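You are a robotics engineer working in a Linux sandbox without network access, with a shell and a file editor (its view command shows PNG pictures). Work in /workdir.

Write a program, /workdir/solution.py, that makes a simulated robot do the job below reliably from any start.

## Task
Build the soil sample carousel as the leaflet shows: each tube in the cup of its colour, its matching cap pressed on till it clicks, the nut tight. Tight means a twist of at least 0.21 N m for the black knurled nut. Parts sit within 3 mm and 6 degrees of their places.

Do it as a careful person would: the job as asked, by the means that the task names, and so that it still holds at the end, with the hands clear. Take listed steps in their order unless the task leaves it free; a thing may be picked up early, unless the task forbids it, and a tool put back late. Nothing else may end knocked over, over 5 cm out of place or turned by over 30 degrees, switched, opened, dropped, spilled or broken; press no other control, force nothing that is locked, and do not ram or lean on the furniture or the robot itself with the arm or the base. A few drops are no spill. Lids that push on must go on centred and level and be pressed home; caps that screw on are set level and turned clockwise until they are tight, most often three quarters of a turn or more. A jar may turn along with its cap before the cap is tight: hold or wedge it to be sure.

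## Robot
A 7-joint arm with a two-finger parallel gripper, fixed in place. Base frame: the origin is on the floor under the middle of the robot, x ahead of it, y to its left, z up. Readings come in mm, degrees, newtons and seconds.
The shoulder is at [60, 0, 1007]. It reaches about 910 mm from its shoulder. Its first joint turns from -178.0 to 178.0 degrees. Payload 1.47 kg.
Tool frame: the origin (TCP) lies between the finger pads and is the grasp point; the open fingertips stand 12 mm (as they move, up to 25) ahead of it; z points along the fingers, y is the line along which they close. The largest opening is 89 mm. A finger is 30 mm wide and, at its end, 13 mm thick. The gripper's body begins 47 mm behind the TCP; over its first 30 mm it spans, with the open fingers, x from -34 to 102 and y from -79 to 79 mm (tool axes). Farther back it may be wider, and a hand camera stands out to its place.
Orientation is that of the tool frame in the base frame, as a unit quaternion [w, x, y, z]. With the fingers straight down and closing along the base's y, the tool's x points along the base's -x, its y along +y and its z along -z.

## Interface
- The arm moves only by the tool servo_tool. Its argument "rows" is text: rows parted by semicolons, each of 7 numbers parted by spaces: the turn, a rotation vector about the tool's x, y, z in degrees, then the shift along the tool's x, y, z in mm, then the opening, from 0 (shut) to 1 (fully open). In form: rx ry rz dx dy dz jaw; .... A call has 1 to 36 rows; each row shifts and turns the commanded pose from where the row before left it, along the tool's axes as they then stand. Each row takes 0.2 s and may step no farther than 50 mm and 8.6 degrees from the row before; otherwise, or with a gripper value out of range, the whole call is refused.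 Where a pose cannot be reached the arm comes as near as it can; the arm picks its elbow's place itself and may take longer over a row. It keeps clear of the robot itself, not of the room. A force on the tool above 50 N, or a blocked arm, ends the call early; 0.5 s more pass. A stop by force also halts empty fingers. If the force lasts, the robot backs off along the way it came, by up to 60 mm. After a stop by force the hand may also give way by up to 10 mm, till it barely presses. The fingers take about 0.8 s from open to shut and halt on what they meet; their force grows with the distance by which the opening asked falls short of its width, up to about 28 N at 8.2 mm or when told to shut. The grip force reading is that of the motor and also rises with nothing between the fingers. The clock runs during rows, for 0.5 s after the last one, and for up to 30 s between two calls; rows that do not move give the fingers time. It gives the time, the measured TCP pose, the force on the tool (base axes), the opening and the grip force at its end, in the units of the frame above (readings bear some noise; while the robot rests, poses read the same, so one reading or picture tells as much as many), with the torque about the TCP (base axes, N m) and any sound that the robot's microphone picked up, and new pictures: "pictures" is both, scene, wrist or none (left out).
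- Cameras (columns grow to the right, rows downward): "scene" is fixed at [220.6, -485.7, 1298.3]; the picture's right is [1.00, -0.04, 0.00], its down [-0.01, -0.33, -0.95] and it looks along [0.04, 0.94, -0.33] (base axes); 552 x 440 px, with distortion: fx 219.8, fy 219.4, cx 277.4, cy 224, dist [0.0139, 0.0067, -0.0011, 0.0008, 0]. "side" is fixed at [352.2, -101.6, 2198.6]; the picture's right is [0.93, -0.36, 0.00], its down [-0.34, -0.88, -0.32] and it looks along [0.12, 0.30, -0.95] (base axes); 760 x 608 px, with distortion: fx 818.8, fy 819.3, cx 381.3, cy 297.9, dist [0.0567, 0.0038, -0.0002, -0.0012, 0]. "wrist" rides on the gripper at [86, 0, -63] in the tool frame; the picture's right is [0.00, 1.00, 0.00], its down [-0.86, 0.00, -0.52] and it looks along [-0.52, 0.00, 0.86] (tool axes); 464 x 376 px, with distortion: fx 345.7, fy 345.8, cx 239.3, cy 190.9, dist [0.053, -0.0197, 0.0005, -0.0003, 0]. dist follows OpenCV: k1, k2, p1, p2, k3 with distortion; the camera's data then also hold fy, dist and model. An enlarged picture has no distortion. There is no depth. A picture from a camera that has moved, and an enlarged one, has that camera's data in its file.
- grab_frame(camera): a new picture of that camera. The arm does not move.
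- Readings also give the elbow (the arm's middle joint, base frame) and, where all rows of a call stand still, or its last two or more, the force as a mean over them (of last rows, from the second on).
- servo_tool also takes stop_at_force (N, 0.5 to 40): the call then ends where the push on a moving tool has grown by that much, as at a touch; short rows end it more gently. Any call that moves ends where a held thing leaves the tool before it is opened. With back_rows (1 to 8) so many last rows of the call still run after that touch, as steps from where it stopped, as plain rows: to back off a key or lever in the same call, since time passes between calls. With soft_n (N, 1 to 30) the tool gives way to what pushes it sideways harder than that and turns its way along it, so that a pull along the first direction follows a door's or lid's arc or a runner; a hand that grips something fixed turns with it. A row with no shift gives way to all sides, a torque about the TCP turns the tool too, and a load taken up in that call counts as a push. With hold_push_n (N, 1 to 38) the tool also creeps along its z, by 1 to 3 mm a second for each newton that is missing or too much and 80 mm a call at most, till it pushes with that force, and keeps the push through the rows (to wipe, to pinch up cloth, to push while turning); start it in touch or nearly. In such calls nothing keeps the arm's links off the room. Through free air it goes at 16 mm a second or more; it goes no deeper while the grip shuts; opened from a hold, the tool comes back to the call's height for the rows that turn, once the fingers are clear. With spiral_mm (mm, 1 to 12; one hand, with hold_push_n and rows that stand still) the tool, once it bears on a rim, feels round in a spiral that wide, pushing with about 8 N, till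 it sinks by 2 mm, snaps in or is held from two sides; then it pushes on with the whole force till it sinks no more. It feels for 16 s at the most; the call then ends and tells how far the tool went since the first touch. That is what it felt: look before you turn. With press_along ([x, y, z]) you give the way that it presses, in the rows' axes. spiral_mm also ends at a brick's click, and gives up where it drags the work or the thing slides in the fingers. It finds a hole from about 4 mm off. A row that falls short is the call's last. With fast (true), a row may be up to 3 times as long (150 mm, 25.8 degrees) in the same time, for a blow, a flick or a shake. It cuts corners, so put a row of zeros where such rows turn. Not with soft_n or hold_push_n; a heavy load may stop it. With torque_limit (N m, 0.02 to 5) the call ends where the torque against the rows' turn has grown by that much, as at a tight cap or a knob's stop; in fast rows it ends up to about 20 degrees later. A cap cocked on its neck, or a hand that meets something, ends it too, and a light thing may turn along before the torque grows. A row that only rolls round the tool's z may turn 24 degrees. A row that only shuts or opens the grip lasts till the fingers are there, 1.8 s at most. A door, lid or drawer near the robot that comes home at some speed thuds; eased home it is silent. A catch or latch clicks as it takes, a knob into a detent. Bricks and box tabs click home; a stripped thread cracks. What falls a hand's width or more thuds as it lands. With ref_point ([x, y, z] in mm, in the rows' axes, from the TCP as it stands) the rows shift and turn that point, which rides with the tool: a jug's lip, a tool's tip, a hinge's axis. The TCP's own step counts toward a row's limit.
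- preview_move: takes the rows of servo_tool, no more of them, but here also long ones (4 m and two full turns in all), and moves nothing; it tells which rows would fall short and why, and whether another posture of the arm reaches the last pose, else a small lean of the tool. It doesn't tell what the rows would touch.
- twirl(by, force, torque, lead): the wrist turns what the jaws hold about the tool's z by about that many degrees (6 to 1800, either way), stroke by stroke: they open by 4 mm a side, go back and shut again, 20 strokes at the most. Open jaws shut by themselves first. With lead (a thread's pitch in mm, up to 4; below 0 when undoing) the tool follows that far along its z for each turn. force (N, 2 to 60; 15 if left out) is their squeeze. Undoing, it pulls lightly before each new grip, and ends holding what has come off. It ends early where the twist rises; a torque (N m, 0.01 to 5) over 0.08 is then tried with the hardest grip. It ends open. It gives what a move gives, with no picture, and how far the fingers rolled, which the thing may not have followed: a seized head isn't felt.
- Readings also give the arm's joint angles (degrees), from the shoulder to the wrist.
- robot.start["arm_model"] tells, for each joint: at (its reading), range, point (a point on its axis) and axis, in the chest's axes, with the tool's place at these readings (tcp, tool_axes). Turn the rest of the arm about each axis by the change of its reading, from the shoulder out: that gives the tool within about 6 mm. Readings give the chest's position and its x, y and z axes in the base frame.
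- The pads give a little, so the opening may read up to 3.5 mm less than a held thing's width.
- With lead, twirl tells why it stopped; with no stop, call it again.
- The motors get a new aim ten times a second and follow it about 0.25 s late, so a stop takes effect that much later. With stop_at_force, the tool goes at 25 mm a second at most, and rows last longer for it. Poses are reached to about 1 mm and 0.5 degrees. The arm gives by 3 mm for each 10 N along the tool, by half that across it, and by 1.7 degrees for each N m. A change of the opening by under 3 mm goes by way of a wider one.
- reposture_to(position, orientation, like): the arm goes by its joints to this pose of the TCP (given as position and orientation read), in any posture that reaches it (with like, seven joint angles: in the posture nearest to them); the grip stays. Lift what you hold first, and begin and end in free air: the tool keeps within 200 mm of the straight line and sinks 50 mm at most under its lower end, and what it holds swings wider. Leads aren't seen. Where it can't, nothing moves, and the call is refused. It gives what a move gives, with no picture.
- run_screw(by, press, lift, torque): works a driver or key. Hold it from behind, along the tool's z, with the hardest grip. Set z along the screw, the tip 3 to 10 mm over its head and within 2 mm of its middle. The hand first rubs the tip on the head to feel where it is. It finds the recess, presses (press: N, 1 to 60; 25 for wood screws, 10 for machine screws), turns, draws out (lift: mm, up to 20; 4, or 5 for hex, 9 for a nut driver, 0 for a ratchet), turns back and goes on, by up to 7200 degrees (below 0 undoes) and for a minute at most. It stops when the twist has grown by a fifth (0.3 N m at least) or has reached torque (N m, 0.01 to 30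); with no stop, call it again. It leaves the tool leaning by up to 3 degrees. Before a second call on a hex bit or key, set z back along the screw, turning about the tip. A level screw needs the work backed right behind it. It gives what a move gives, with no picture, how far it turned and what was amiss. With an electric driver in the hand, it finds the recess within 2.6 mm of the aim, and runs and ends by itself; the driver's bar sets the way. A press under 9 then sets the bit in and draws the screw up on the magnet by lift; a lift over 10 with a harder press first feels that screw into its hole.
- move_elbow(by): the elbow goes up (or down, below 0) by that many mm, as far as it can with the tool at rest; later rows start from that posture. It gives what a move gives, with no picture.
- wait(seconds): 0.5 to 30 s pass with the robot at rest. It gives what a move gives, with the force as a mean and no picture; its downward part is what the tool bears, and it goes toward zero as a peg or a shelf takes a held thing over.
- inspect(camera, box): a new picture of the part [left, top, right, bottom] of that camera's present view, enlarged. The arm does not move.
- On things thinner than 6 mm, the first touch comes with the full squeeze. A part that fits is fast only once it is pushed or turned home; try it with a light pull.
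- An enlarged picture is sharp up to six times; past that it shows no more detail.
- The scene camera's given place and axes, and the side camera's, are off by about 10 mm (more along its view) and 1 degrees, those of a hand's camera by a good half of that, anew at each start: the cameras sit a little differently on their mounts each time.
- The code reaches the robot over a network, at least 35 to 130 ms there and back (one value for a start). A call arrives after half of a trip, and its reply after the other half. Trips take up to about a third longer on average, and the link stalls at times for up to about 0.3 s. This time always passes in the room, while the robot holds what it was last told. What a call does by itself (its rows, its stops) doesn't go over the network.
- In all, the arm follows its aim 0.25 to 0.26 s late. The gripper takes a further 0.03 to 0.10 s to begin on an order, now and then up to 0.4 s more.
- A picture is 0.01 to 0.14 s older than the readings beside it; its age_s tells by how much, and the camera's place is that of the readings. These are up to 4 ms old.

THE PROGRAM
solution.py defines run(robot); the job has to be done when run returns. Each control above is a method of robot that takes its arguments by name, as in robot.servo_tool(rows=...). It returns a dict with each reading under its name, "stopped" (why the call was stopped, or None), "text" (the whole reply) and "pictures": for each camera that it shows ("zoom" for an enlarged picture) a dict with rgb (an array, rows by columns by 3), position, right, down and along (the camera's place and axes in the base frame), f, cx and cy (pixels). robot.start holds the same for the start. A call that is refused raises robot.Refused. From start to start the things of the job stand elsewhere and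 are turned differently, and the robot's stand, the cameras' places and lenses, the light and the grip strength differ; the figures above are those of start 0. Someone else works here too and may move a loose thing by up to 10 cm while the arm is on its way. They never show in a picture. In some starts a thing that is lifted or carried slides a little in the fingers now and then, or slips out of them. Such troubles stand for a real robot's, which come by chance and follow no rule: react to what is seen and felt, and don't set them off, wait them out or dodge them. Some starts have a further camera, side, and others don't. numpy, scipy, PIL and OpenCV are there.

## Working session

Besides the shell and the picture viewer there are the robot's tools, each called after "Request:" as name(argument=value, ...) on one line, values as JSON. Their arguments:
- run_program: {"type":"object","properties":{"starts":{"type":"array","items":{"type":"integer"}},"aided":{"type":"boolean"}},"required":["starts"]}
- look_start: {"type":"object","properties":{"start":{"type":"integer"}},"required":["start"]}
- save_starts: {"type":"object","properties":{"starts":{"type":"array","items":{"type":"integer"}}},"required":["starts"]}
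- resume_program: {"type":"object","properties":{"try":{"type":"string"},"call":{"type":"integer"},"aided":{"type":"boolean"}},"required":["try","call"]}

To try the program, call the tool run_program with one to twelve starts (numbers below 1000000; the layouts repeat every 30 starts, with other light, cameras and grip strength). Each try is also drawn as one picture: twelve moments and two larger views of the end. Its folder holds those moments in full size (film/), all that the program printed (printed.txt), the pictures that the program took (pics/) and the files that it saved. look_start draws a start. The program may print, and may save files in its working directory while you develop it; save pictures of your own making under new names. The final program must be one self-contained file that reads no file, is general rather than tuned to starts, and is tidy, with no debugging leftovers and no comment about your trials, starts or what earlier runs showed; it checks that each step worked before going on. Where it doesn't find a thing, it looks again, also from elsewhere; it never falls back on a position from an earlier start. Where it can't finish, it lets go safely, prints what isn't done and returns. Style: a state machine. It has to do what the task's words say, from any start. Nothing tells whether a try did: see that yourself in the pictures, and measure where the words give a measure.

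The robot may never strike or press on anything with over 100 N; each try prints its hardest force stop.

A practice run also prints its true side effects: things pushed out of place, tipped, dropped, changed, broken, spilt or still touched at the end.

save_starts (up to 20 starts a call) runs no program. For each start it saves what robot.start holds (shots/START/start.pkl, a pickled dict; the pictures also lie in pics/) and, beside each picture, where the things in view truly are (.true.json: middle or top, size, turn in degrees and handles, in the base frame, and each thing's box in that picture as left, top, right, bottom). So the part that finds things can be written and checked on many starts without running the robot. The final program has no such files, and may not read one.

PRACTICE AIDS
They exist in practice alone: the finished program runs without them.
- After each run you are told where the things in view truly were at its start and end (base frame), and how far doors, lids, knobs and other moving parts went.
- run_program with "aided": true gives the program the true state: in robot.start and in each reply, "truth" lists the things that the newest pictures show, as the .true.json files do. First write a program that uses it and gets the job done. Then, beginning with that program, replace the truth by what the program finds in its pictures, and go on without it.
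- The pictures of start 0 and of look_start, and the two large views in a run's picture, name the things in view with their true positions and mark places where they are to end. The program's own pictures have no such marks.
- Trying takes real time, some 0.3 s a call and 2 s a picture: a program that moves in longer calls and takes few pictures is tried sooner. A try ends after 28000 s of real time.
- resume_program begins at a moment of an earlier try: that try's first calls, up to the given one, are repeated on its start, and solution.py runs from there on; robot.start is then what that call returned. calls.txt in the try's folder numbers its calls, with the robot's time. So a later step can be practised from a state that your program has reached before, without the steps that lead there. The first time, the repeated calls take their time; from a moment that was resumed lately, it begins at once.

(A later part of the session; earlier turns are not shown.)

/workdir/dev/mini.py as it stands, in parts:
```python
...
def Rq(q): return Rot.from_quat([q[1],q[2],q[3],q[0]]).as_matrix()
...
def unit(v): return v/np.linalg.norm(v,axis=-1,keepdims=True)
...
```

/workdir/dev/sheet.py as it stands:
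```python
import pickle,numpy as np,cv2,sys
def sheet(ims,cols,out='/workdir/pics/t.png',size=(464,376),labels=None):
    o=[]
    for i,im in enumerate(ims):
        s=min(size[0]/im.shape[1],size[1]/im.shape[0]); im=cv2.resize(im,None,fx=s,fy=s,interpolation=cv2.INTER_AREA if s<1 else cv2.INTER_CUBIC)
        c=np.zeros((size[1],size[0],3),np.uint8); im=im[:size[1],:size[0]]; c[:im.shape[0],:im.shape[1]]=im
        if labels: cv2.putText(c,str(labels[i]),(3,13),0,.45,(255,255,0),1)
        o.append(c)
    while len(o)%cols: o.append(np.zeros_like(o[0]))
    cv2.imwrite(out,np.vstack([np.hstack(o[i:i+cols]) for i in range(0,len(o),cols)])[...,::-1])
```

View /workdir/pics/t.png

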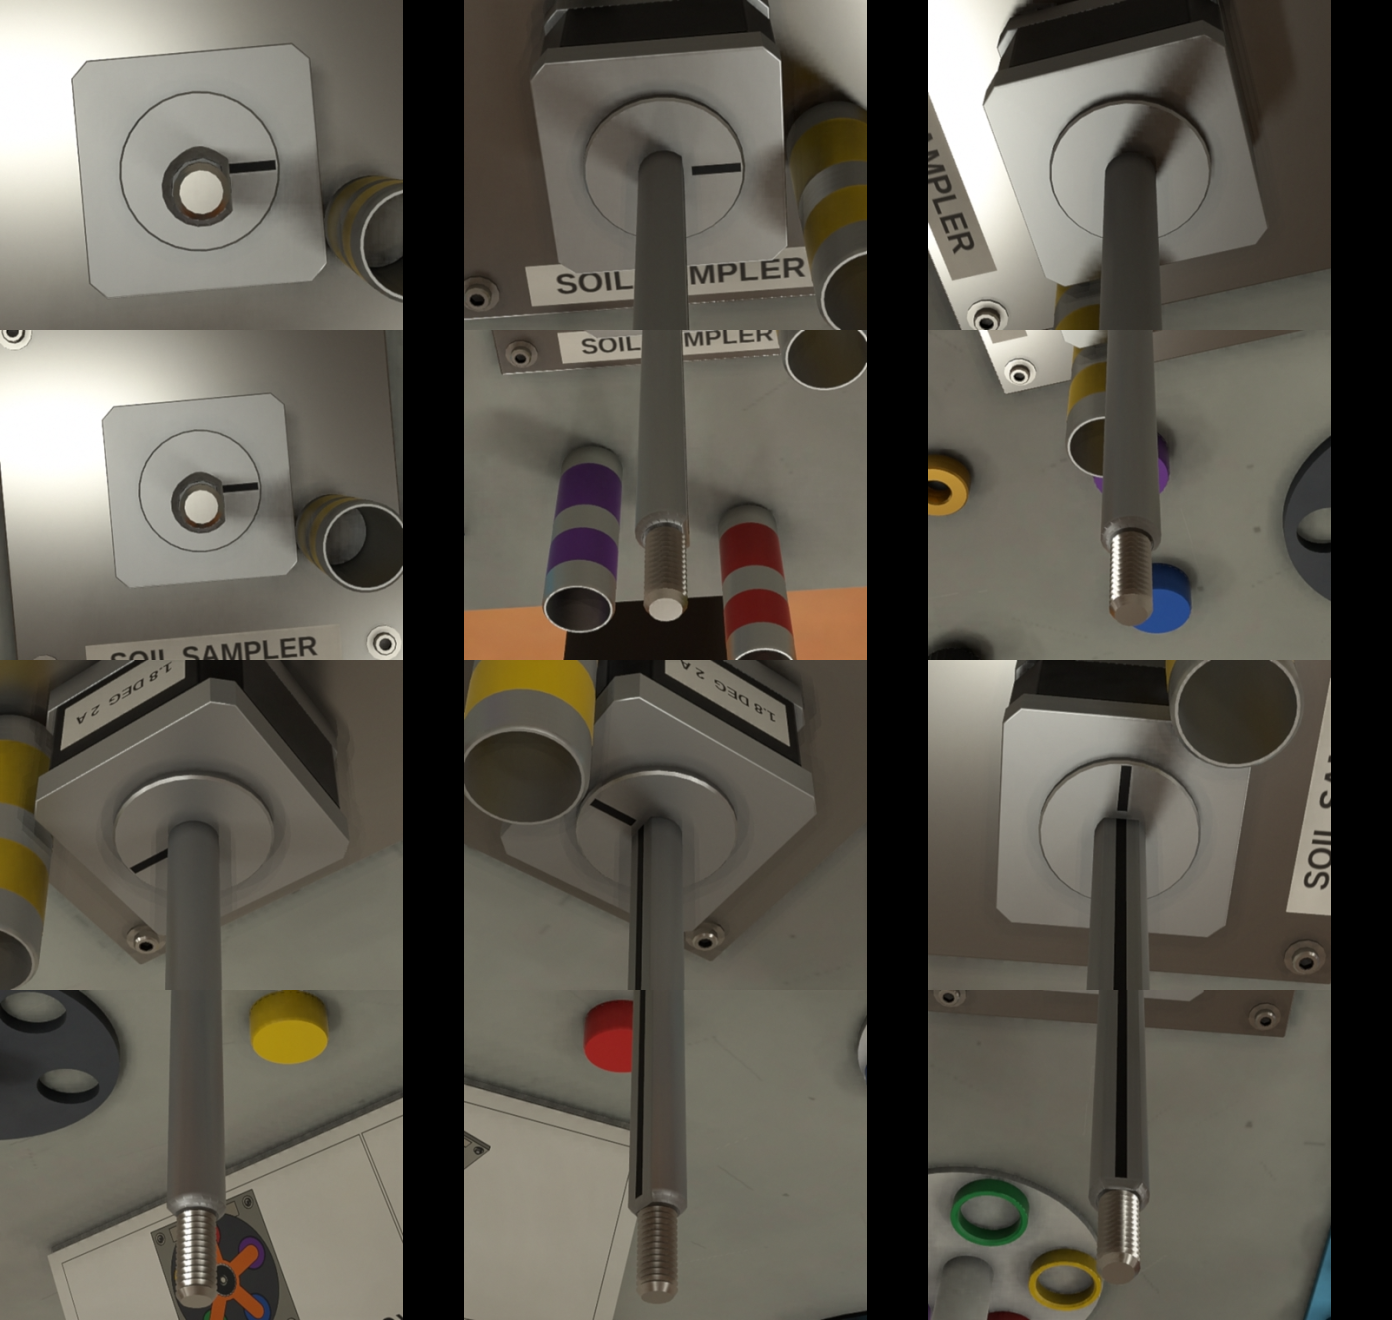

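View /workdir/pics/t2.png

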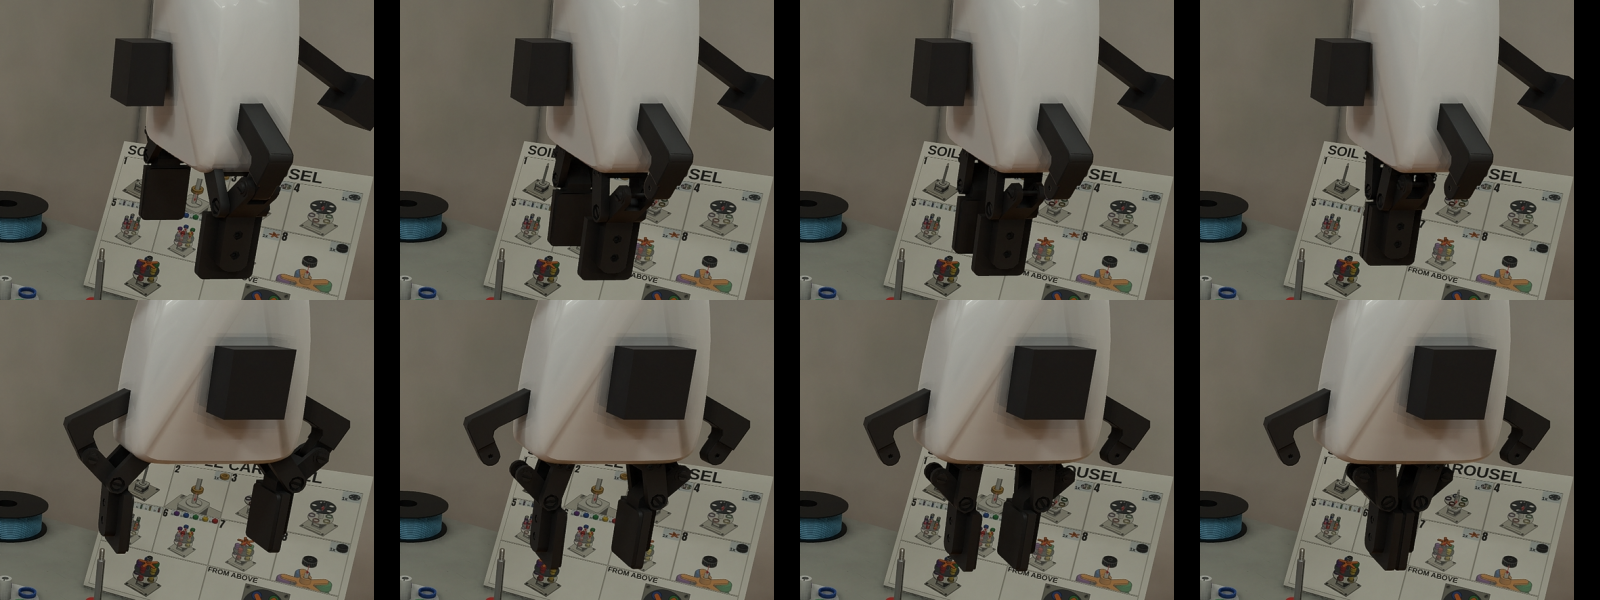

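View /workdir/pics/t3.png

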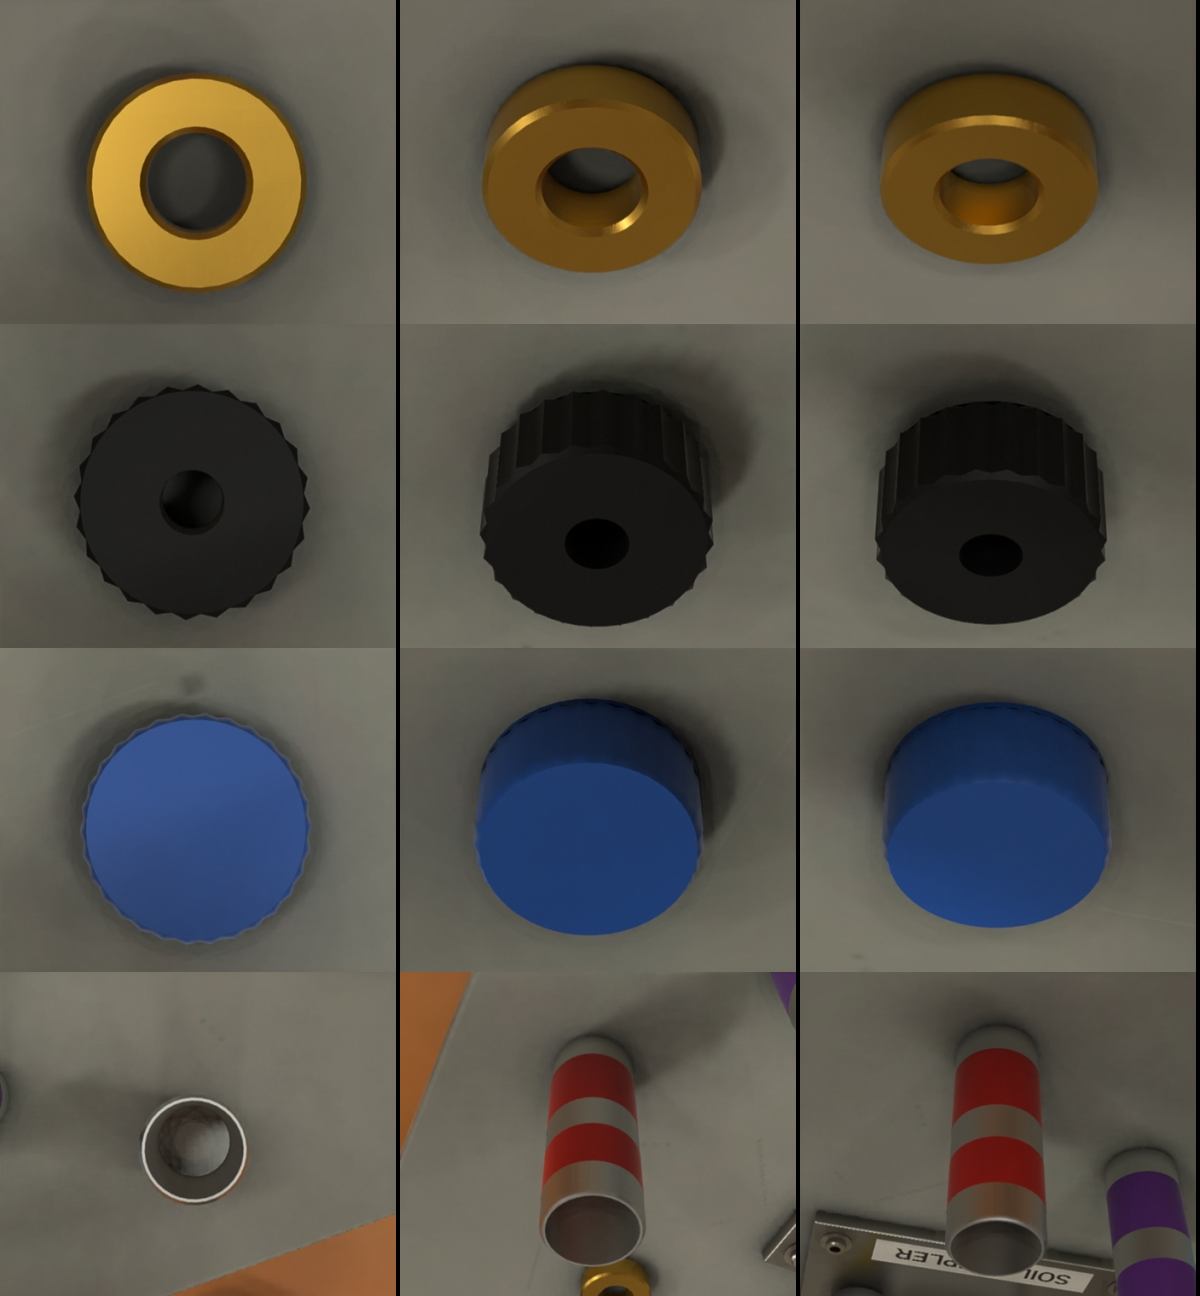

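```bash
cd /workdir; cat > dev/meas.py <<'E'
import sys; sys.path.insert(0,'/workdir/dev')
from mini import *
from sheet import sheet
import cv2
from scipy.optimize import least_squares
from scipy.ndimage import gaussian_filter1d
A0=np.array([[0,1,0],[-.856,0,-.517],[-.517,0,.856]]); C0=np.array([86,0,-63.])
def campose(l,mode,m):
    pic=l['pic']
    if mode=='given': A=np.array([pic['right'],pic['down'],pic['along']]); c=pic['position']
    else:
        R,p=(l['R'],l['p']) if mode=='cmd' else (Rq(l['read']['orientation']),np.array(l['read']['position']))
        A=A0@R.T; c=p+R@C0
    return Rot.from_rotvec(m[3:6],degrees=True).as_matrix()@A, c+A.T@m[:3]
def proj(l,cam,X):
    v=(X-cam[1])@cam[0].T; pic=l['pic']; return v[...,:2]/v[...,2:]*pic['f']+[pic['cx'],pic['cy']]
def circ(c,r,z,n=60):
    a=np.arange(n)*2*np.pi/n; return np.c_[c[0]+r*np.cos(a),c[1]+r*np.sin(a),np.full(n,z)], np.c_[-np.sin(a),np.cos(a),0*a]
def occl(X,eye,solids):
    d=eye-X; hid=np.zeros(len(X),bool)
    for cx,cy,ri,ro,z0,z1 in solids:
        t=np.sort(np.c_[(z0+.15-X[:,2])/d[:,2],(z1-.15-X[:,2])/d[:,2]],1).clip(0,1); o=X[:,:2]-[cx,cy]
        tm=np.clip(-(o*d[:,:2]).sum(1)/(d[:,:2]**2).sum(1),t[:,0],t[:,1]); r=lambda t:np.linalg.norm(o+t[:,None]*d[:,:2],axis=1)
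        hid|=(t[:,1]>t[:,0])&(r(tm)<ro-.15)&(np.maximum(r(t[:,0]),r(t[:,1]))>ri+.15)
    return hid
def search(l,uv,n,rng):
    im=np.sqrt(l['pic']['rgb'].astype(np.float32)); s=np.arange(-rng-3,rng+3.01,.5); t=np.c_[-n[:,1],n[:,0]]; pr=0
    for k in (-1,0,1):
        P=(uv[:,None]+s[None,:,None]*n[:,None]+k*t[:,None]).astype(np.float32); pr=pr+cv2.remap(im,P[...,0],P[...,1],cv2.INTER_LINEAR,borderMode=cv2.BORDER_REPLICATE)/3
    g=np.linalg.norm(gaussian_filter1d(pr,1.5,axis=1,order=1),axis=2)*2
    w=g*np.exp(-.5*(s/rng)**2)*(abs(s)<=rng); pk=np.zeros_like(w,bool); pk[:,1:-1]=(g[:,1:-1]>=g[:,2:])&(g[:,1:-1]>=g[:,:-2]); i=(w*pk).argmax(1).clip(1,len(s)-2); k=np.arange(len(i))
    a,b,c=g[k,i-1],g[k,i],g[k,i+1]; off=s[i]+.25*(a-c)/np.minimum(a-2*b+c,-1e-9)
    H,W=im.shape[:2]; ok=(b>.12)&(abs(off)<rng)&(uv[:,0]>2)&(uv[:,0]<W-3)&(uv[:,1]>2)&(uv[:,1]<H-3)
    return off,ok
def fit(Ls,model,x,free,mode,rngs,mount=None,verbose=True):
    names=list(x); x=dict(x)
    def cams(x): return [campose(l,mode,np.array([x.get(k,0) for k in('tx','ty','tz','rx','ry','rz')])) for l in Ls]
    def pts(x,cam):
        return model(x,cam[1])
    for rng in rngs:
        obs=[]
        for l,cam in zip(Ls,cams(x)):
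            X,T,sol=pts(x,cam); uv=proj(l,cam,X); t=unit(proj(l,cam,X+.1*T)-uv); n=np.c_[-t[:,1],t[:,0]]
            sc=l['pic']['f']/np.linalg.norm(X.mean(0)-cam[1])
            off,ok=search(l,uv,n,max(1.5,rng*sc)); ok&=~occl(X,cam[1],sol); obs.append((uv+off[:,None]*n,n,ok,sc))
        def res(v,split=False):
            y=dict(x); y.update(zip(free,v)); o=[(((proj(l,cam,pts(y,cam)[0])-e)*n).sum(1)/sc)[ok] for l,cam,(e,n,ok,sc) in zip(Ls,cams(y),obs)]
            return o if split else np.concatenate(o)
        r=least_squares(res,[x[k] for k in free],loss='cauchy',f_scale=max(.08,rng/4),max_nfev=15); x.update(zip(free,r.x))
    if verbose: print(mode,'med',np.median(abs(r.fun)).round(3),[float(np.median(abs(o)).round(2)) for o in res(r.x,True)],{k:round(float(x[k]),2) for k in free})
    return x
def draw(Ls,model,x,mode,S=2):
    out=[]
    for l in Ls:
        cam=campose(l,mode,np.array([x.get(k,0) for k in('tx','ty','tz','rx','ry','rz')])); X,T,sol=model(x,cam[1]); im=cv2.resize(l['pic']['rgb'],None,fx=S,fy=S,interpolation=cv2.INTER_CUBIC)
        for u in (proj(l,cam,X)[~occl(X,cam[1],sol)]+.5)*S-.5: cv2.circle(im,(int(round(u[0])),int(round(u[1]))),1,(0,255,255),-1)
        out.append(im)
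    return out
def cat(E): return np.vstack([e[0] for e in E]),np.vstack([e[1] for e in E])
def cup(x,eye):
    c=np.array([x['x'],x['y']]); z=x['z']; E=[circ(c,x['R'],z+x['t'],90),circ(c,x['hr'],z+44,40)]; sol=[(*c,0,x['hr'],z,z+44),(*c,0,x['R'],z,z+x['t'])]
    for k in range(5):
        a=np.radians(x['yaw']+36+72*k); o=c+x['P']*np.array([np.cos(a),np.sin(a)])
        E+=[circ(o,x['ro'],z+x['h'],36),circ(o,x['ro'],z+x['t'],36),circ(o,x['ri'],z+x['t'],36),circ(o,x['ri'],z+x['h']-x['ch'],36)]; sol.append((*o,x['ri'],x['ro'],z+x['t'],z+x['h']-x['ch'])); sol.append((*o,x['ri']+1.2,x['ro'],z+x['t'],z+x['h']))
    return *cat(E),sol
if __name__=='__main__':
    L=pickle.load(open('/workdir/runs/006_start0/log.pkl','rb')); Ls=[l for l in L if l['tag']=='platez']
    x=dict(x=386,y=595,z=740,yaw=-112,R=64,t=4,hr=12,P=46,ro=17,ri=13.5,h=10,ch=1,tx=0,ty=0,tz=0,rx=0,ry=0,rz=0)
    M=['tx','ty','tz','rx','ry','rz']
    for mode in ('given','cmd','read'):
        y=fit(Ls,cup,x,['x','y','yaw']+M[:3],mode,[10,8,6,4,3,2],verbose=False)
        y=fit(Ls,cup,y,['x','y','yaw','z']+M+['R','t','hr','P','ro','ri','h','ch'],mode,[2,1.5,1,.7,.7])
        if mode=='given': sheet(draw(Ls,cup,y,mode)[:4],2,size=(700,570)); pickle.dump(y,open('/workdir/dev/cal0.pkl','wb'))
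E
time python3 dev/meas.py
```

```text
given med 0.098 [0.08, 0.11, 0.08, 0.14, 0.09, 0.08, 0.12] {'x': 385.84, 'y': 595.92, 'yaw': -93.49, 'z': 740.38, 'tx': -0.8, 'ty': -2.25, 'tz': 11.9, 'rx': 0.1, 'ry': -0.58, 'rz': 0.59, 'R': 64.04, 't': 4.79, 'hr': 12.06, 'P': 46.15, 'ro': 17.01, 'ri': 13.74, 'h': 11.57, 'ch': 0.8}
cmd med 0.167 [0.24, 0.15, 0.27, 0.34, 0.09, 0.19, 0.09] {'x': 385.65, 'y': 595.8, 'yaw': -93.92, 'z': 739.07, 'tx': -0.4, 'ty': -2.38, 'tz': 13.81, 'rx': 0.09, 'ry': -0.5, 'rz': 0.13, 'R': 63.59, 't': 4.88, 'hr': 11.99, 'P': 45.86, 'ro': 16.89, 'ri': 13.66, 'h': 11.77, 'ch': 0.74}
read med 0.145 [0.17, 0.12, 0.15, 0.22, 0.1, 0.13, 0.15] {'x': 385.56, 'y': 595.55, 'yaw': -94.28, 'z': 739.94, 'tx': 0.37, 'ty': -1.47, 'tz': 11.87, 'rx': -0.12, 'ry': -0.24, 'rz': -0.21, 'R': 64.07, 't': 4.28, 'hr': 12.04, 'P': 46.13, 'ro': 16.96, 'ri': 13.75, 'h': 11.42, 'ch': 0.92}
real	0m48.303s
user	1m5.542s
sys	0m0.744s
```

View /workdir/pics/t.png

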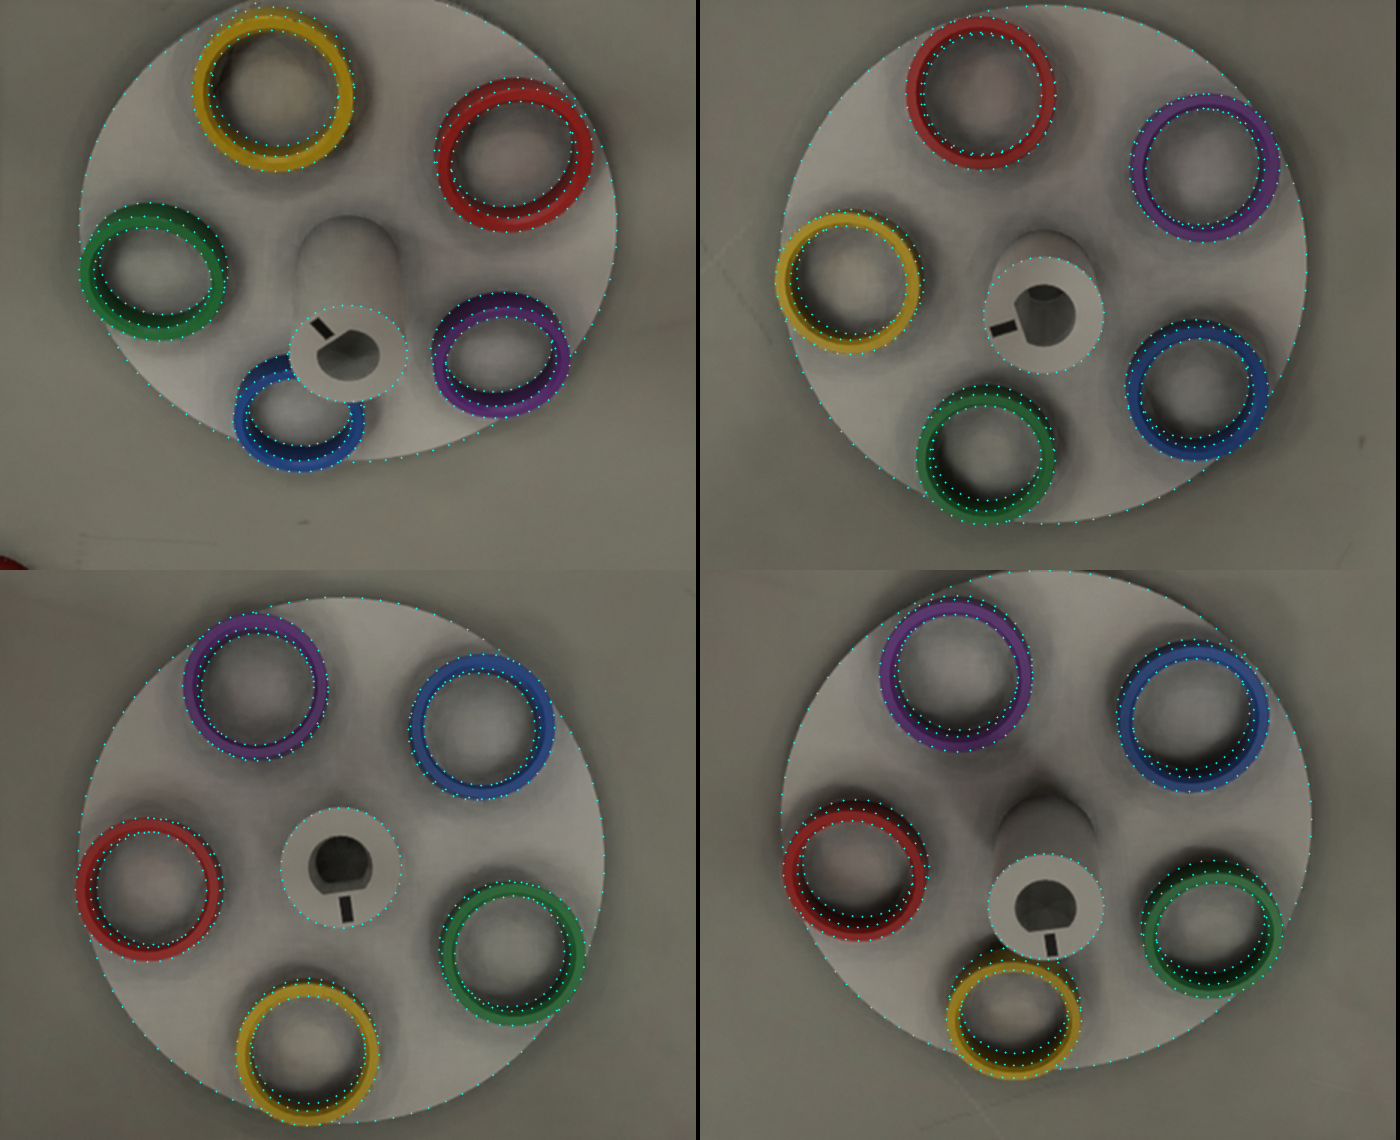

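```bash
cd /workdir; cat > dev/meas2.py <<'E'
from meas import *
L=pickle.load(open('/workdir/runs/006_start0/log.pkl','rb')); cal=pickle.load(open('/workdir/dev/cal0.pkl','rb')); M={k:cal[k] for k in ['tx','ty','tz','rx','ry','rz']}
D=[]
for l in L:
    if l['tag'].startswith('hand'): continue
    pic=l['pic']; A=np.array([pic['right'],pic['down'],pic['along']]); R=Rq(l['read']['orientation'])
    D.append([*(R.T@(pic['position']-l['read']['position'])),*Rot.from_matrix(A0.T@A@R).as_rotvec(degrees=True),*(l['R'].T@(pic['position']-l['p'])),*Rot.from_matrix(A0.T@A@l['R']).as_rotvec(degrees=True)])
D=np.array(D); print(D.mean(0).round(2),D.std(0).round(2)); print(D[:6,:6].round(2))
def grey(x,eye):
    c=np.array([x['x'],x['y']]); z=x['z']; E=[circ(c,x['R'],z+x['t'],90),circ(c,x['R'],z,90),circ(c,x['hr'],z+42,40)]; sol=[(*c,0,x['hr'],z,z+42),(*c,60.5,x['R'],z,z+x['t'])]
    for k in range(5):
        a=np.radians(x['yaw']-18+72*k); o=c+x['P']*np.array([np.cos(a),np.sin(a)])
        E+=[circ(o,x['ri'],z+x['t'],36),circ(o,x['ri'],z,36)]; sol.append((*o,x['ri'],19,z,z+x['t']))
    return *cat(E),sol
Ls=[l for l in L if l['tag']=='grey']
y=fit(Ls,grey,dict(M,x=694,y=337,z=740,yaw=-124,R=65,t=4,hr=12,P=46,ri=14),['x','y','yaw','z','R','t','hr','P','ri'],'given',[2,1,.7,.5])
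# metric ortho views
def ortho(l,c,z,half,yaw=0,S=8):
    cam=campose(l,'given',np.array(list(M.values()))); g=np.arange(-half*S,half*S+1)/S; a=np.radians(yaw); ex=np.array([np.cos(a),np.sin(a),0]); ey=np.array([-np.sin(a),np.cos(a),0])
    X=np.array([*c,z])+g[None,:,None]*ex-g[:,None,None]*ey; uv=proj(l,cam,X).astype(np.float32); return cv2.remap(l['pic']['rgb'],uv[...,0],uv[...,1],cv2.INTER_CUBIC)
def elev(l,c,z0,z1,half,S=8):
    cam=campose(l,'given',np.array(list(M.values()))); d=unit((cam[1]-[*c,0])*[1,1,0]); ex=np.array([-d[1],d[0],0])
    X=np.array([*c,0])+(np.arange(-half*S,half*S+1)/S)[None,:,None]*ex+np.arange(z1,z0,-1/S)[:,None,None]*[0,0,1]; uv=proj(l,cam,X).astype(np.float32); return cv2.remap(l['pic']['rgb'],uv[...,0],uv[...,1],cv2.INTER_CUBIC)
g=lambda t:[l for l in L if l['tag']==t]
def seg(a,b,n):
    a=np.array(a,float);b=np.array(b,float); return a+(b-a)*((np.arange(n)+.5)/n)[:,None], np.tile(unit(b-a),(n,1))
def sil(c,r,z0,z1,eye,n):
    d=eye[:2]-c; a=np.arctan2(d[1],d[0]); b=np.arccos(r/np.linalg.norm(d)); return [seg([*(c+r*np.array([np.cos(t),np.sin(t)])),z0],[*(c+r*np.array([np.cos(t),np.sin(t)])),z1],n) for t in (a+b,a-b)]
def base(x,eye):
    c=np.array([x['x'],x['y']]); a=np.radians(x['yaw']); Rz=np.array([[np.cos(a),-np.sin(a)],[np.sin(a),np.cos(a)]]); W=lambda u,v,z:[*(c+Rz@[u,v]),z]
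    E=[circ(c,x['br'],x['bz'],50),circ(c,x['tr'],x['tz_'],20)]+sil(c,x['sr'],x['bz']+5,x['sz']-3,eye,30)+sil(c,x['ur'],x['sz']+2,x['tz_']-2,eye,10)
    m=x['m']
    for s,t in ((1,0),(0,1),(-1,0),(0,-1)):
        E.append(seg(W(s*m-t*22,t*m+s*22,x['mz']),W(s*m+t*22,t*m-s*22,x['mz']),14))
        E.append(seg(W(s*x['H']-t*68,t*x['H']+s*68,746),W(s*x['H']+t*68,t*x['H']-s*68,746),24))
    for s in (1,-1): E.append(seg(W(9,s*x['w'],x['bz']),W(17,s*x['w'],x['bz']),6))
    return *cat(E),[(*c,0,6,x['bz'],x['sz']),(*c,0,27,746,x['mz'])]
if __name__=='__main__':
    def tri(obs):
        Ms=0;b=0
        for l,uv in obs:
            cam=campose(l,'given',np.array(list(M.values()))); pic=l['pic']; uv=np.array(uv)*pic['rgb'].shape[0]/330; d=unit(cam[0].T@[(uv[0]-pic['cx'])/pic['f'],(uv[1]-pic['cy'])/pic['f'],1]); Pm=np.eye(3)-np.outer(d,d); Ms=Ms+Pm; b=b+Pm@cam[1]
        return np.linalg.solve(Ms,b).round(1)
    T=g('tip'); Mo=g('motor')
    tip=tri([(T[0],(202,177)),(T[1],(201,278)),(T[2],(203,280)),(T[5],(190,280))]); print('tip',tip)
    print('boss',tri([(Mo[0],(200,171)),(Mo[1],(200,170)),(Mo[2],(203,172)),(Mo[5],(192,172))]))
    print('shoulder',tri([(T[0],(200,174)),(T[1],(199,200)),(T[2],(203,203)),(T[5],(191,202))]))
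    pickle.dump(tip,open('/workdir/dev/tip.pkl','wb'))
E
cd dev; time python3 meas2.py
```

```text
[ 8.637e+01  2.000e-02 -6.356e+01  0.000e+00  2.000e-02 -7.000e-02
  8.628e+01 -5.000e-02 -6.355e+01  0.000e+00  2.000e-02 -5.000e-02] [0.95 0.59 0.23 0.08 0.11 0.04 1.   0.71 0.4  0.14 0.16 0.1 ]
[[ 8.523e+01  6.200e-01 -6.369e+01 -6.000e-02 -4.000e-02 -6.000e-02]
 [ 8.523e+01  6.200e-01 -6.369e+01 -6.000e-02 -4.000e-02 -6.000e-02]
 [ 8.523e+01  6.200e-01 -6.369e+01 -6.000e-02 -3.000e-02 -6.000e-02]
 [ 8.640e+01  1.120e+00 -6.339e+01 -1.500e-01  2.000e-02 -1.400e-01]
 [ 8.640e+01  1.120e+00 -6.339e+01 -1.500e-01  2.000e-02 -1.400e-01]
 [ 8.640e+01  1.120e+00 -6.339e+01 -1.500e-01  2.000e-02 -1.400e-01]]
given med 0.093 [0.2, 0.08, 0.08, 0.06] {'x': 694.2, 'y': 337.7, 'yaw': -123.19, 'z': 740.55, 'R': 65.29, 't': 5.54, 'hr': 12.06, 'P': 46.17, 'ri': 13.8}
tip [502.4 403.6 923.2]
boss [502.4 403.1 791.2]
shoulder [502.2 403.6 904.3]
real	0m3.305s
user	0m4.702s
sys	0m0.283s
```

```bash
cd /workdir/dev; cat > t.py <<'E'
from meas import *
L=pickle.load(open('/workdir/runs/006_start0/log.pkl','rb'))
seen=set()
for l in L:
    if l['tag'].startswith('hand') or tuple(l['p']) in seen: continue
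    seen.add(tuple(l['p']))
    pic=l['pic']; A=np.array([pic['right'],pic['down'],pic['along']]); R=A.T@A0; p=pic['position']-R@[86.3,0,-63.55]
    print(l['tag'],l['p'].round(),'cam-read',(p-l['read']['position']).round(1),'cam-cmd',(p-l['p']).round(1),'read-cmd',(l['read']['position']-l['p']).round(1),'q7',l['read']['joint angles'][6],'tool',(R.T@(p-l['read']['position'])).round(1))
E
python3 t.py
```

```text
plate [362. 581. 885.] cam-read [0.7 0.9 0.1] cam-cmd [1.  0.8 0.1] read-cmd [ 0.3 -0.1 -0. ] q7 -145.7 tool [-1.   0.5 -0.1]
plate [399. 584. 887.] cam-read [ 0.4  0.6 -0.1] cam-cmd [0.2 0.7 0.3] read-cmd [-0.2  0.1  0.4] q7 -93.7 tool [0.1 0.7 0.1]
plate [367. 562. 882.] cam-read [0.3 0.9 0.3] cam-cmd [ 0.6  0.7 -0.1] read-cmd [ 0.3 -0.2 -0.4] q7 2.3 tool [ 1.  -0.2  0.1]
plate [396. 612. 926.] cam-read [0.4 0.8 0.5] cam-cmd [-0.1  1.1  0.4] read-cmd [-0.5  0.3 -0.1] q7 1.2 tool [ 1.  -0.1 -0.3]
plate [380. 596. 888.] cam-read [0.4 0.6 0.4] cam-cmd [0.7 0.8 0. ] read-cmd [ 0.3  0.2 -0.3] q7 82.5 tool [ 0.4 -0.7 -0.3]
plate [391. 568. 885.] cam-read [0.4 0.8 0.2] cam-cmd [0.2 0.9 0.3] read-cmd [-0.2  0.1  0.1] q7 139.1 tool [-0.7 -0.6 -0.2]
plate [386. 493. 915.] cam-read [ 0.8  1.1 -0.1] cam-cmd [0.6 1.1 0.3] read-cmd [-0.2 -0.   0.3] q7 135.6 tool [-1.1 -0.8  0.4]
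base [ 473.  379. 1022.] cam-read [0.4 0.9 0.3] cam-cmd [0.4 1.2 0.2] read-cmd [-0.   0.2 -0.1] q7 5.4 tool [ 0.9 -0.5  0.2]
base [538. 434. 980.] cam-read [0.4 1.  0.5] cam-cmd [-0.1  0.8  0.8] read-cmd [-0.6 -0.2  0.3] q7 2.7 tool [ 1.  -0.5 -0.5]
base [477. 445. 980.] cam-read [0.4 0.4 0.5] cam-cmd [0.2 0.5 0.3] read-cmd [-0.2  0.2 -0.2] q7 -72.3 tool [ 0.1  0.5 -0.5]
base [400. 385. 975.] cam-read [0.6 0.8 0.1] cam-cmd [ 0.9  0.9 -0.2] read-cmd [ 0.2  0.1 -0.4] q7 -130.5 tool [-0.8  0.6  0.1]
base [483. 302. 975.] cam-read [0.4 1.  0.2] cam-cmd [0.9 1.3 0.1] read-cmd [ 0.5  0.2 -0.1] q7 123.6 tool [-1.1 -0.2  0.1]
base [538. 372. 980.] cam-read [0.2 0.7 0.1] cam-cmd [-0.1  0.7 -0. ] read-cmd [-0.3  0.  -0.2] q7 78.1 tool [-0.3 -0.6 -0.1]
grey [659. 321. 882.] cam-read [0.7 1.  0.5] cam-cmd [0.5 0.7 0.6] read-cmd [-0.2 -0.4  0.1] q7 7.0 tool [ 1.2 -0.6  0.1]
grey [658. 350. 882.] cam-read [0.5 0.6 0.1] cam-cmd [0.1 0.8 0.4] read-cmd [-0.5  0.2  0.4] q7 -125.9 tool [-0.3  0.7 -0. ]
grey [657. 273. 888.] cam-read [0.4 0.7 0.2] cam-cmd [0.3 0.9 0.1] read-cmd [-0.1  0.2 -0.1] q7 134.3 tool [-0.8 -0.  -0. ]
grey [695. 342. 888.] cam-read [ 0.3  0.7 -0.1] cam-cmd [0.4 0.4 0.1] read-cmd [ 0.  -0.4  0.2] q7 -55.8 tool [0.7 0.2 0.2]
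star [818. 227. 872.] cam-read [0.7 0.9 0.7] cam-cmd [0.9 0.7 0.7] read-cmd [ 0.2 -0.2 -0. ] q7 -15.8 tool [ 1.2 -0.5 -0.1]
collar [464. 230. 867.] cam-read [0.7 0.9 0.2] cam-cmd [0.6 1.  0. ] read-cmd [-0.1  0.1 -0.2] q7 25.7 tool [ 1.  -0.5  0.3]
collar [463. 259. 867.] cam-read [0.9 0.7 0.1] cam-cmd [0.5 0.5 0.3] read-cmd [-0.4 -0.2  0.2] q7 -121.0 tool [-0.6  0.9 -0.1]
collar [462. 182. 873.] cam-read [ 0.7  0.8 -0. ] cam-cmd [ 0.7  0.8 -0.1] read-cmd [ 0. -0. -0.] q7 127.4 tool [-1.  -0.2  0.3]
collar [500. 251. 873.] cam-read [0.1 0.7 0.2] cam-cmd [0.2 0.4 0.1] read-cmd [ 0.  -0.3 -0.1] q7 -60.7 tool [ 0.8  0.  -0.1]
nut [520. 123. 872.] cam-read [0.4 0.8 0.3] cam-cmd [0.5 0.6 0.6] read-cmd [ 0.1 -0.3  0.3] q7 -43.8 tool [ 0.8 -0.6  0.1]
nut [519. 152. 872.] cam-read [0.4 0.5 0.1] cam-cmd [0.2 0.2 0.5] read-cmd [-0.2 -0.3  0.4] q7 -136.5 tool [-0.2  0.6 -0.1]
nut [518.  75. 878.] cam-read [0.8 1.2 0. ] cam-cmd [ 0.5  1.3 -0. ] read-cmd [-0.3  0.1 -0. ] q7 109.9 tool [-1.4 -0.1  0.3]
nut [556. 144. 878.] cam-read [0.2 0.8 0.4] cam-cmd [0.2 0.5 0.2] read-cmd [ 0.  -0.3 -0.2] q7 -74.9 tool [ 0.9  0.  -0.3]
cap [580. 219. 870.] cam-read [0.6 0.7 0.5] cam-cmd [0.1 0.6 0.7] read-cmd [-0.5 -0.1  0.2] q7 -12.0 tool [ 1.  -0.3 -0.1]
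cap [579. 248. 870.] cam-read [0.2 0.8 0.2] cam-cmd [0.5 0.9 0.5] read-cmd [0.2 0.1 0.4] q7 -129.6 tool [ 0.   0.8 -0.2]
cap [578. 171. 876.] cam-read [0.7 0.9 0.2] cam-cmd [ 1.1  0.6 -0.1] read-cmd [ 0.4 -0.3 -0.3] q7 121.6 tool [-1.2 -0.1  0.1]
cap [616. 240. 876.] cam-read [0.2 1.  0.3] cam-cmd [0.1 0.7 0.2] read-cmd [-0.1 -0.3 -0. ] q7 -64.9 tool [ 1.   0.  -0.1]
tube [368. 255. 900.] cam-read [0.7 0.8 0.7] cam-cmd [0.9 1.1 0.5] read-cmd [ 0.2  0.3 -0.2] q7 43.6 tool [ 1.2 -0.4 -0.1]
tube [367. 284. 900.] cam-read [0.4 0.6 0.1] cam-cmd [0.4 0.5 0.5] read-cmd [ 0.  -0.1  0.4] q7 -110.9 tool [-0.2  0.7 -0.1]
tube [366. 207. 906.] cam-read [ 0.7  0.9 -0. ] cam-cmd [0.5 1.1 0.1] read-cmd [-0.2  0.3  0.1] q7 140.5 tool [-1.  -0.2  0.3]
tube [404. 276. 906.] cam-read [0.2 0.7 0.4] cam-cmd [0.2 0.2 0.7] read-cmd [ 0.  -0.5  0.4] q7 -50.1 tool [ 0.8  0.1 -0.2]
```

```bash
cd /workdir/dev; cat > t.py <<'E'
from meas import *
L=pickle.load(open('/workdir/runs/006_start0/log.pkl','rb'))
seen={}
for l in L:
    if not l['tag'].startswith('hand'): seen[tuple(l['p'])]=l
L=list(seen.values())
A=np.array([[l['pic']['right'],l['pic']['down'],l['pic']['along']] for l in L]); c=np.array([l['pic']['position'] for l in L]); R=np.array([Rq(l['read']['orientation']) for l in L]); p=np.array([l['read']['position'] for l in L])
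rv=lambda v:Rot.from_rotvec(v,degrees=True).as_matrix()
def rr(v): return Rot.from_matrix(A@rv(v[:3])@R@rv(v[3:])@A0.T).as_rotvec(degrees=True)
r=least_squares(lambda v:rr(v).ravel(),np.zeros(6)); print(r.x.round(3),rr(r.x).std(0).round(3))
R2=rv(r.x[:3]).T@A.transpose(0,2,1)@A0@rv(r.x[3:]).T
for RR in (R,R2):
  def rp(v): return c-p-RR@v[:3]-v[3:6]
  s=least_squares(lambda v:rp(v).ravel(),np.r_[C0,0,0,0]); print(s.x.round(2),rp(s.x).std(0).round(3))
Rc=np.array([l['R'] for l in L]); print('cmd err',(p-[l['p'] for l in L]).std(0).round(2),Rot.from_matrix(R2@Rc.transpose(0,2,1)).as_rotvec(degrees=True).std(0).round(2))
E
python3 t.py
```

```text
[-0.097  0.067 -0.041 -0.001 -0.02   0.027] [0.045 0.036 0.048]
[ 86.25   0.   -62.79   0.46   0.83   0.95] [0.152 0.171 0.165]
[ 86.25   0.   -62.8    0.46   0.84   0.94] [0.143 0.135 0.162]
cmd err [0.27 0.23 0.24] [0.14 0.1  0.1 ]
```

```bash
cd /workdir/dev; cat > t.py <<'E'
from meas2 import *
Ls=g('motor')+g('tip')+g('base')
x=dict(M,x=502.4,y=403.5,yaw=-45,br=19,bz=791.3,tr=3,tz_=923.2,sr=6,sz=904.5,ur=4,m=28.2,mz=789,H=70,w=1.1)
for l in Ls:
    if l['tag']=='base': p=l['pic']; p['rgb']=cv2.undistort(p['rgb'],np.array([[p['f'],0,p['cx']],[0,p['fy'],p['cy']],[0,0,1]]),p['dist'])
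y=fit(Ls,base,x,['yaw'],'given',[5,3,2],verbose=False)
y=fit(Ls,base,y,['x','y','yaw','br','bz','tr','tz_','sr','ur','m','mz','H','w'],'given',[1.5,1,.7,.5])
c=(y['x'],y['y']); yw=y['yaw']
def grid(im,S,half=None,z1=None):
    im=im.copy()
    for k in range(0,max(im.shape),10*S):
        im[k:k+1,:12]=(255,0,255); im[:12,k:k+1]=(255,0,255)
    return im
ims=[ortho(g('base')[0],c,746.5,80,yw,3), ortho(g('motor')[0],c,y['mz'],30,yw,8), ortho(g('star')[0],(853.4,243.8),745.5,60,-142,4),
     ortho(g('hub')[2],(385.84,595.92),784.4,15,-111.5,16), elev(g('tip')[3],c,890,930,20,12), elev(g('motor')[3],c,740,800,30,8)]
sheet([grid(i,S) for i,S in zip(ims,(3,8,4,16,12,8))],3,size=(481,481))
def cyl(x,eye):
    c=np.array([x['x'],x['y']]); E=[circ(c,x['r']-x['c'],740.45+x['h'],60),circ(c,x['r'],740.45+x['b'],60)]+sil(c,x['r'],742,738+x['h'],eye,6)
    if 'ri' in x: E.append(circ(c,x['ri'],740.45+x['h'],30))
    return *cat(E),[(*c,x.get('ri',0),x['r']-x['c'],740,740.45+x['h']),(*c,x.get('ri',0),x['r'],740.45+x['b'],738+x['h'])]
fit(g('collar'),cyl,dict(M,x=499.4,y=246.8,r=14,c=.5,h=9,b=.5,ri=7),['x','y','r','c','h','ri','b'],'given',[1.5,1,.5,.4])
fit(g('nut'),cyl,dict(M,x=555.4,y=139.8,r=15.6,c=.3,h=20,b=4,ri=4.3),['x','y','r','c','h','ri','b'],'given',[2,1.5,1,.5,.4])
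fit(g('cap'),cyl,dict(M,x=615.4,y=235.8,r=15.8,c=.3,h=14,b=.5),['x','y','r','c','h','b'],'given',[1.5,1,.5,.4])
def tube(x,eye):
    c=np.array([x['x'],x['y']]); E=[circ(c,13,740.45+x[k],40) for k in 'abcd']+[circ(c,x['rt'],740.45+x['h'],40)]+sil(c,x['r'],748,800,eye,20)
    return *cat(E),[(*c,12,13,740,815.45)]
fit(g('tube')[1:],tube,dict(M,x=403.4,y=271.8,r=13,rt=12.5,h=75,a=10,b=32,c=43,d=60),['x','y','r','rt','h',*'abcd'],'given',[3,2,1.5,1,.5])
E
python3 t.py
```

```text
[ 8.637e+01  2.000e-02 -6.356e+01  0.000e+00  2.000e-02 -7.000e-02
  8.628e+01 -5.000e-02 -6.355e+01  0.000e+00  2.000e-02 -5.000e-02] [0.95 0.59 0.23 0.08 0.11 0.04 1.   0.71 0.4  0.14 0.16 0.1 ]
[[ 8.523e+01  6.200e-01 -6.369e+01 -6.000e-02 -4.000e-02 -6.000e-02]
 [ 8.523e+01  6.200e-01 -6.369e+01 -6.000e-02 -4.000e-02 -6.000e-02]
 [ 8.523e+01  6.200e-01 -6.369e+01 -6.000e-02 -3.000e-02 -6.000e-02]
 [ 8.640e+01  1.120e+00 -6.339e+01 -1.500e-01  2.000e-02 -1.400e-01]
 [ 8.640e+01  1.120e+00 -6.339e+01 -1.500e-01  2.000e-02 -1.400e-01]
 [ 8.640e+01  1.120e+00 -6.339e+01 -1.500e-01  2.000e-02 -1.400e-01]]
given med 0.093 [0.2, 0.08, 0.08, 0.06] {'x': 694.2, 'y': 337.7, 'yaw': -123.19, 'z': 740.55, 'R': 65.29, 't': 5.54, 'hr': 12.06, 'P': 46.17, 'ri': 13.8}
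given med 0.216 [0.17, 0.14, 0.16, 0.19, 0.09, 0.19, 0.16, 0.15, 0.3, 0.24, 0.33, 0.14, 0.45, 0.3, 0.29, 0.34, 0.21, 0.28] {'x': 502.24, 'y': 403.4, 'yaw': -44.42, 'br': 18.74, 'bz': 791.92, 'tr': 2.98, 'tz_': 923.73, 'sr': 6.03, 'ur': 4.07, 'm': 28.46, 'mz': 789.15, 'H': 69.79, 'w': 1.08}/workdir/dev/meas2.py:28: RuntimeWarning: invalid value encountered in arccos
  d=eye[:2]-c; a=np.arctan2(d[1],d[0]); b=np.arccos(r/np.linalg.norm(d)); return [seg([*(c+r*np.array([np.cos(t),np.sin(t)])),z0],[*(c+r*np.array([np.cos(t),np.sin(t)])),z1],n) for t in (a+b,a-b)]
Traceback (most recent call last):
  File "/workdir/dev/t.py", line 21, in <module>
    fit(g('collar'),cyl,dict(M,x=499.4,y=246.8,r=14,c=.5,h=9,b=.5,ri=7),['x','y','r','c','h','ri','b'],'given',[1.5,1,.5,.4])
    ~~~^^^^^^^^^^^^^^^^^^^^^^^^^^^^^^^^^^^^^^^^^^^^^^^^^^^^^^^^^^^^^^^^^^^^^^^^^^^^^^^^^^^^^^^^^^^^^^^^^^^^^^^^^^^^^^^^^^^^^^
  File "/workdir/dev/meas.py", line 49, in fit
    r=least_squares(res,[x[k] for k in free],loss='cauchy',f_scale=max(.08,rng/4),max_nfev=15); x.update(zip(free,r.x))
ValueError: Residuals are not finite in the initial point.
```

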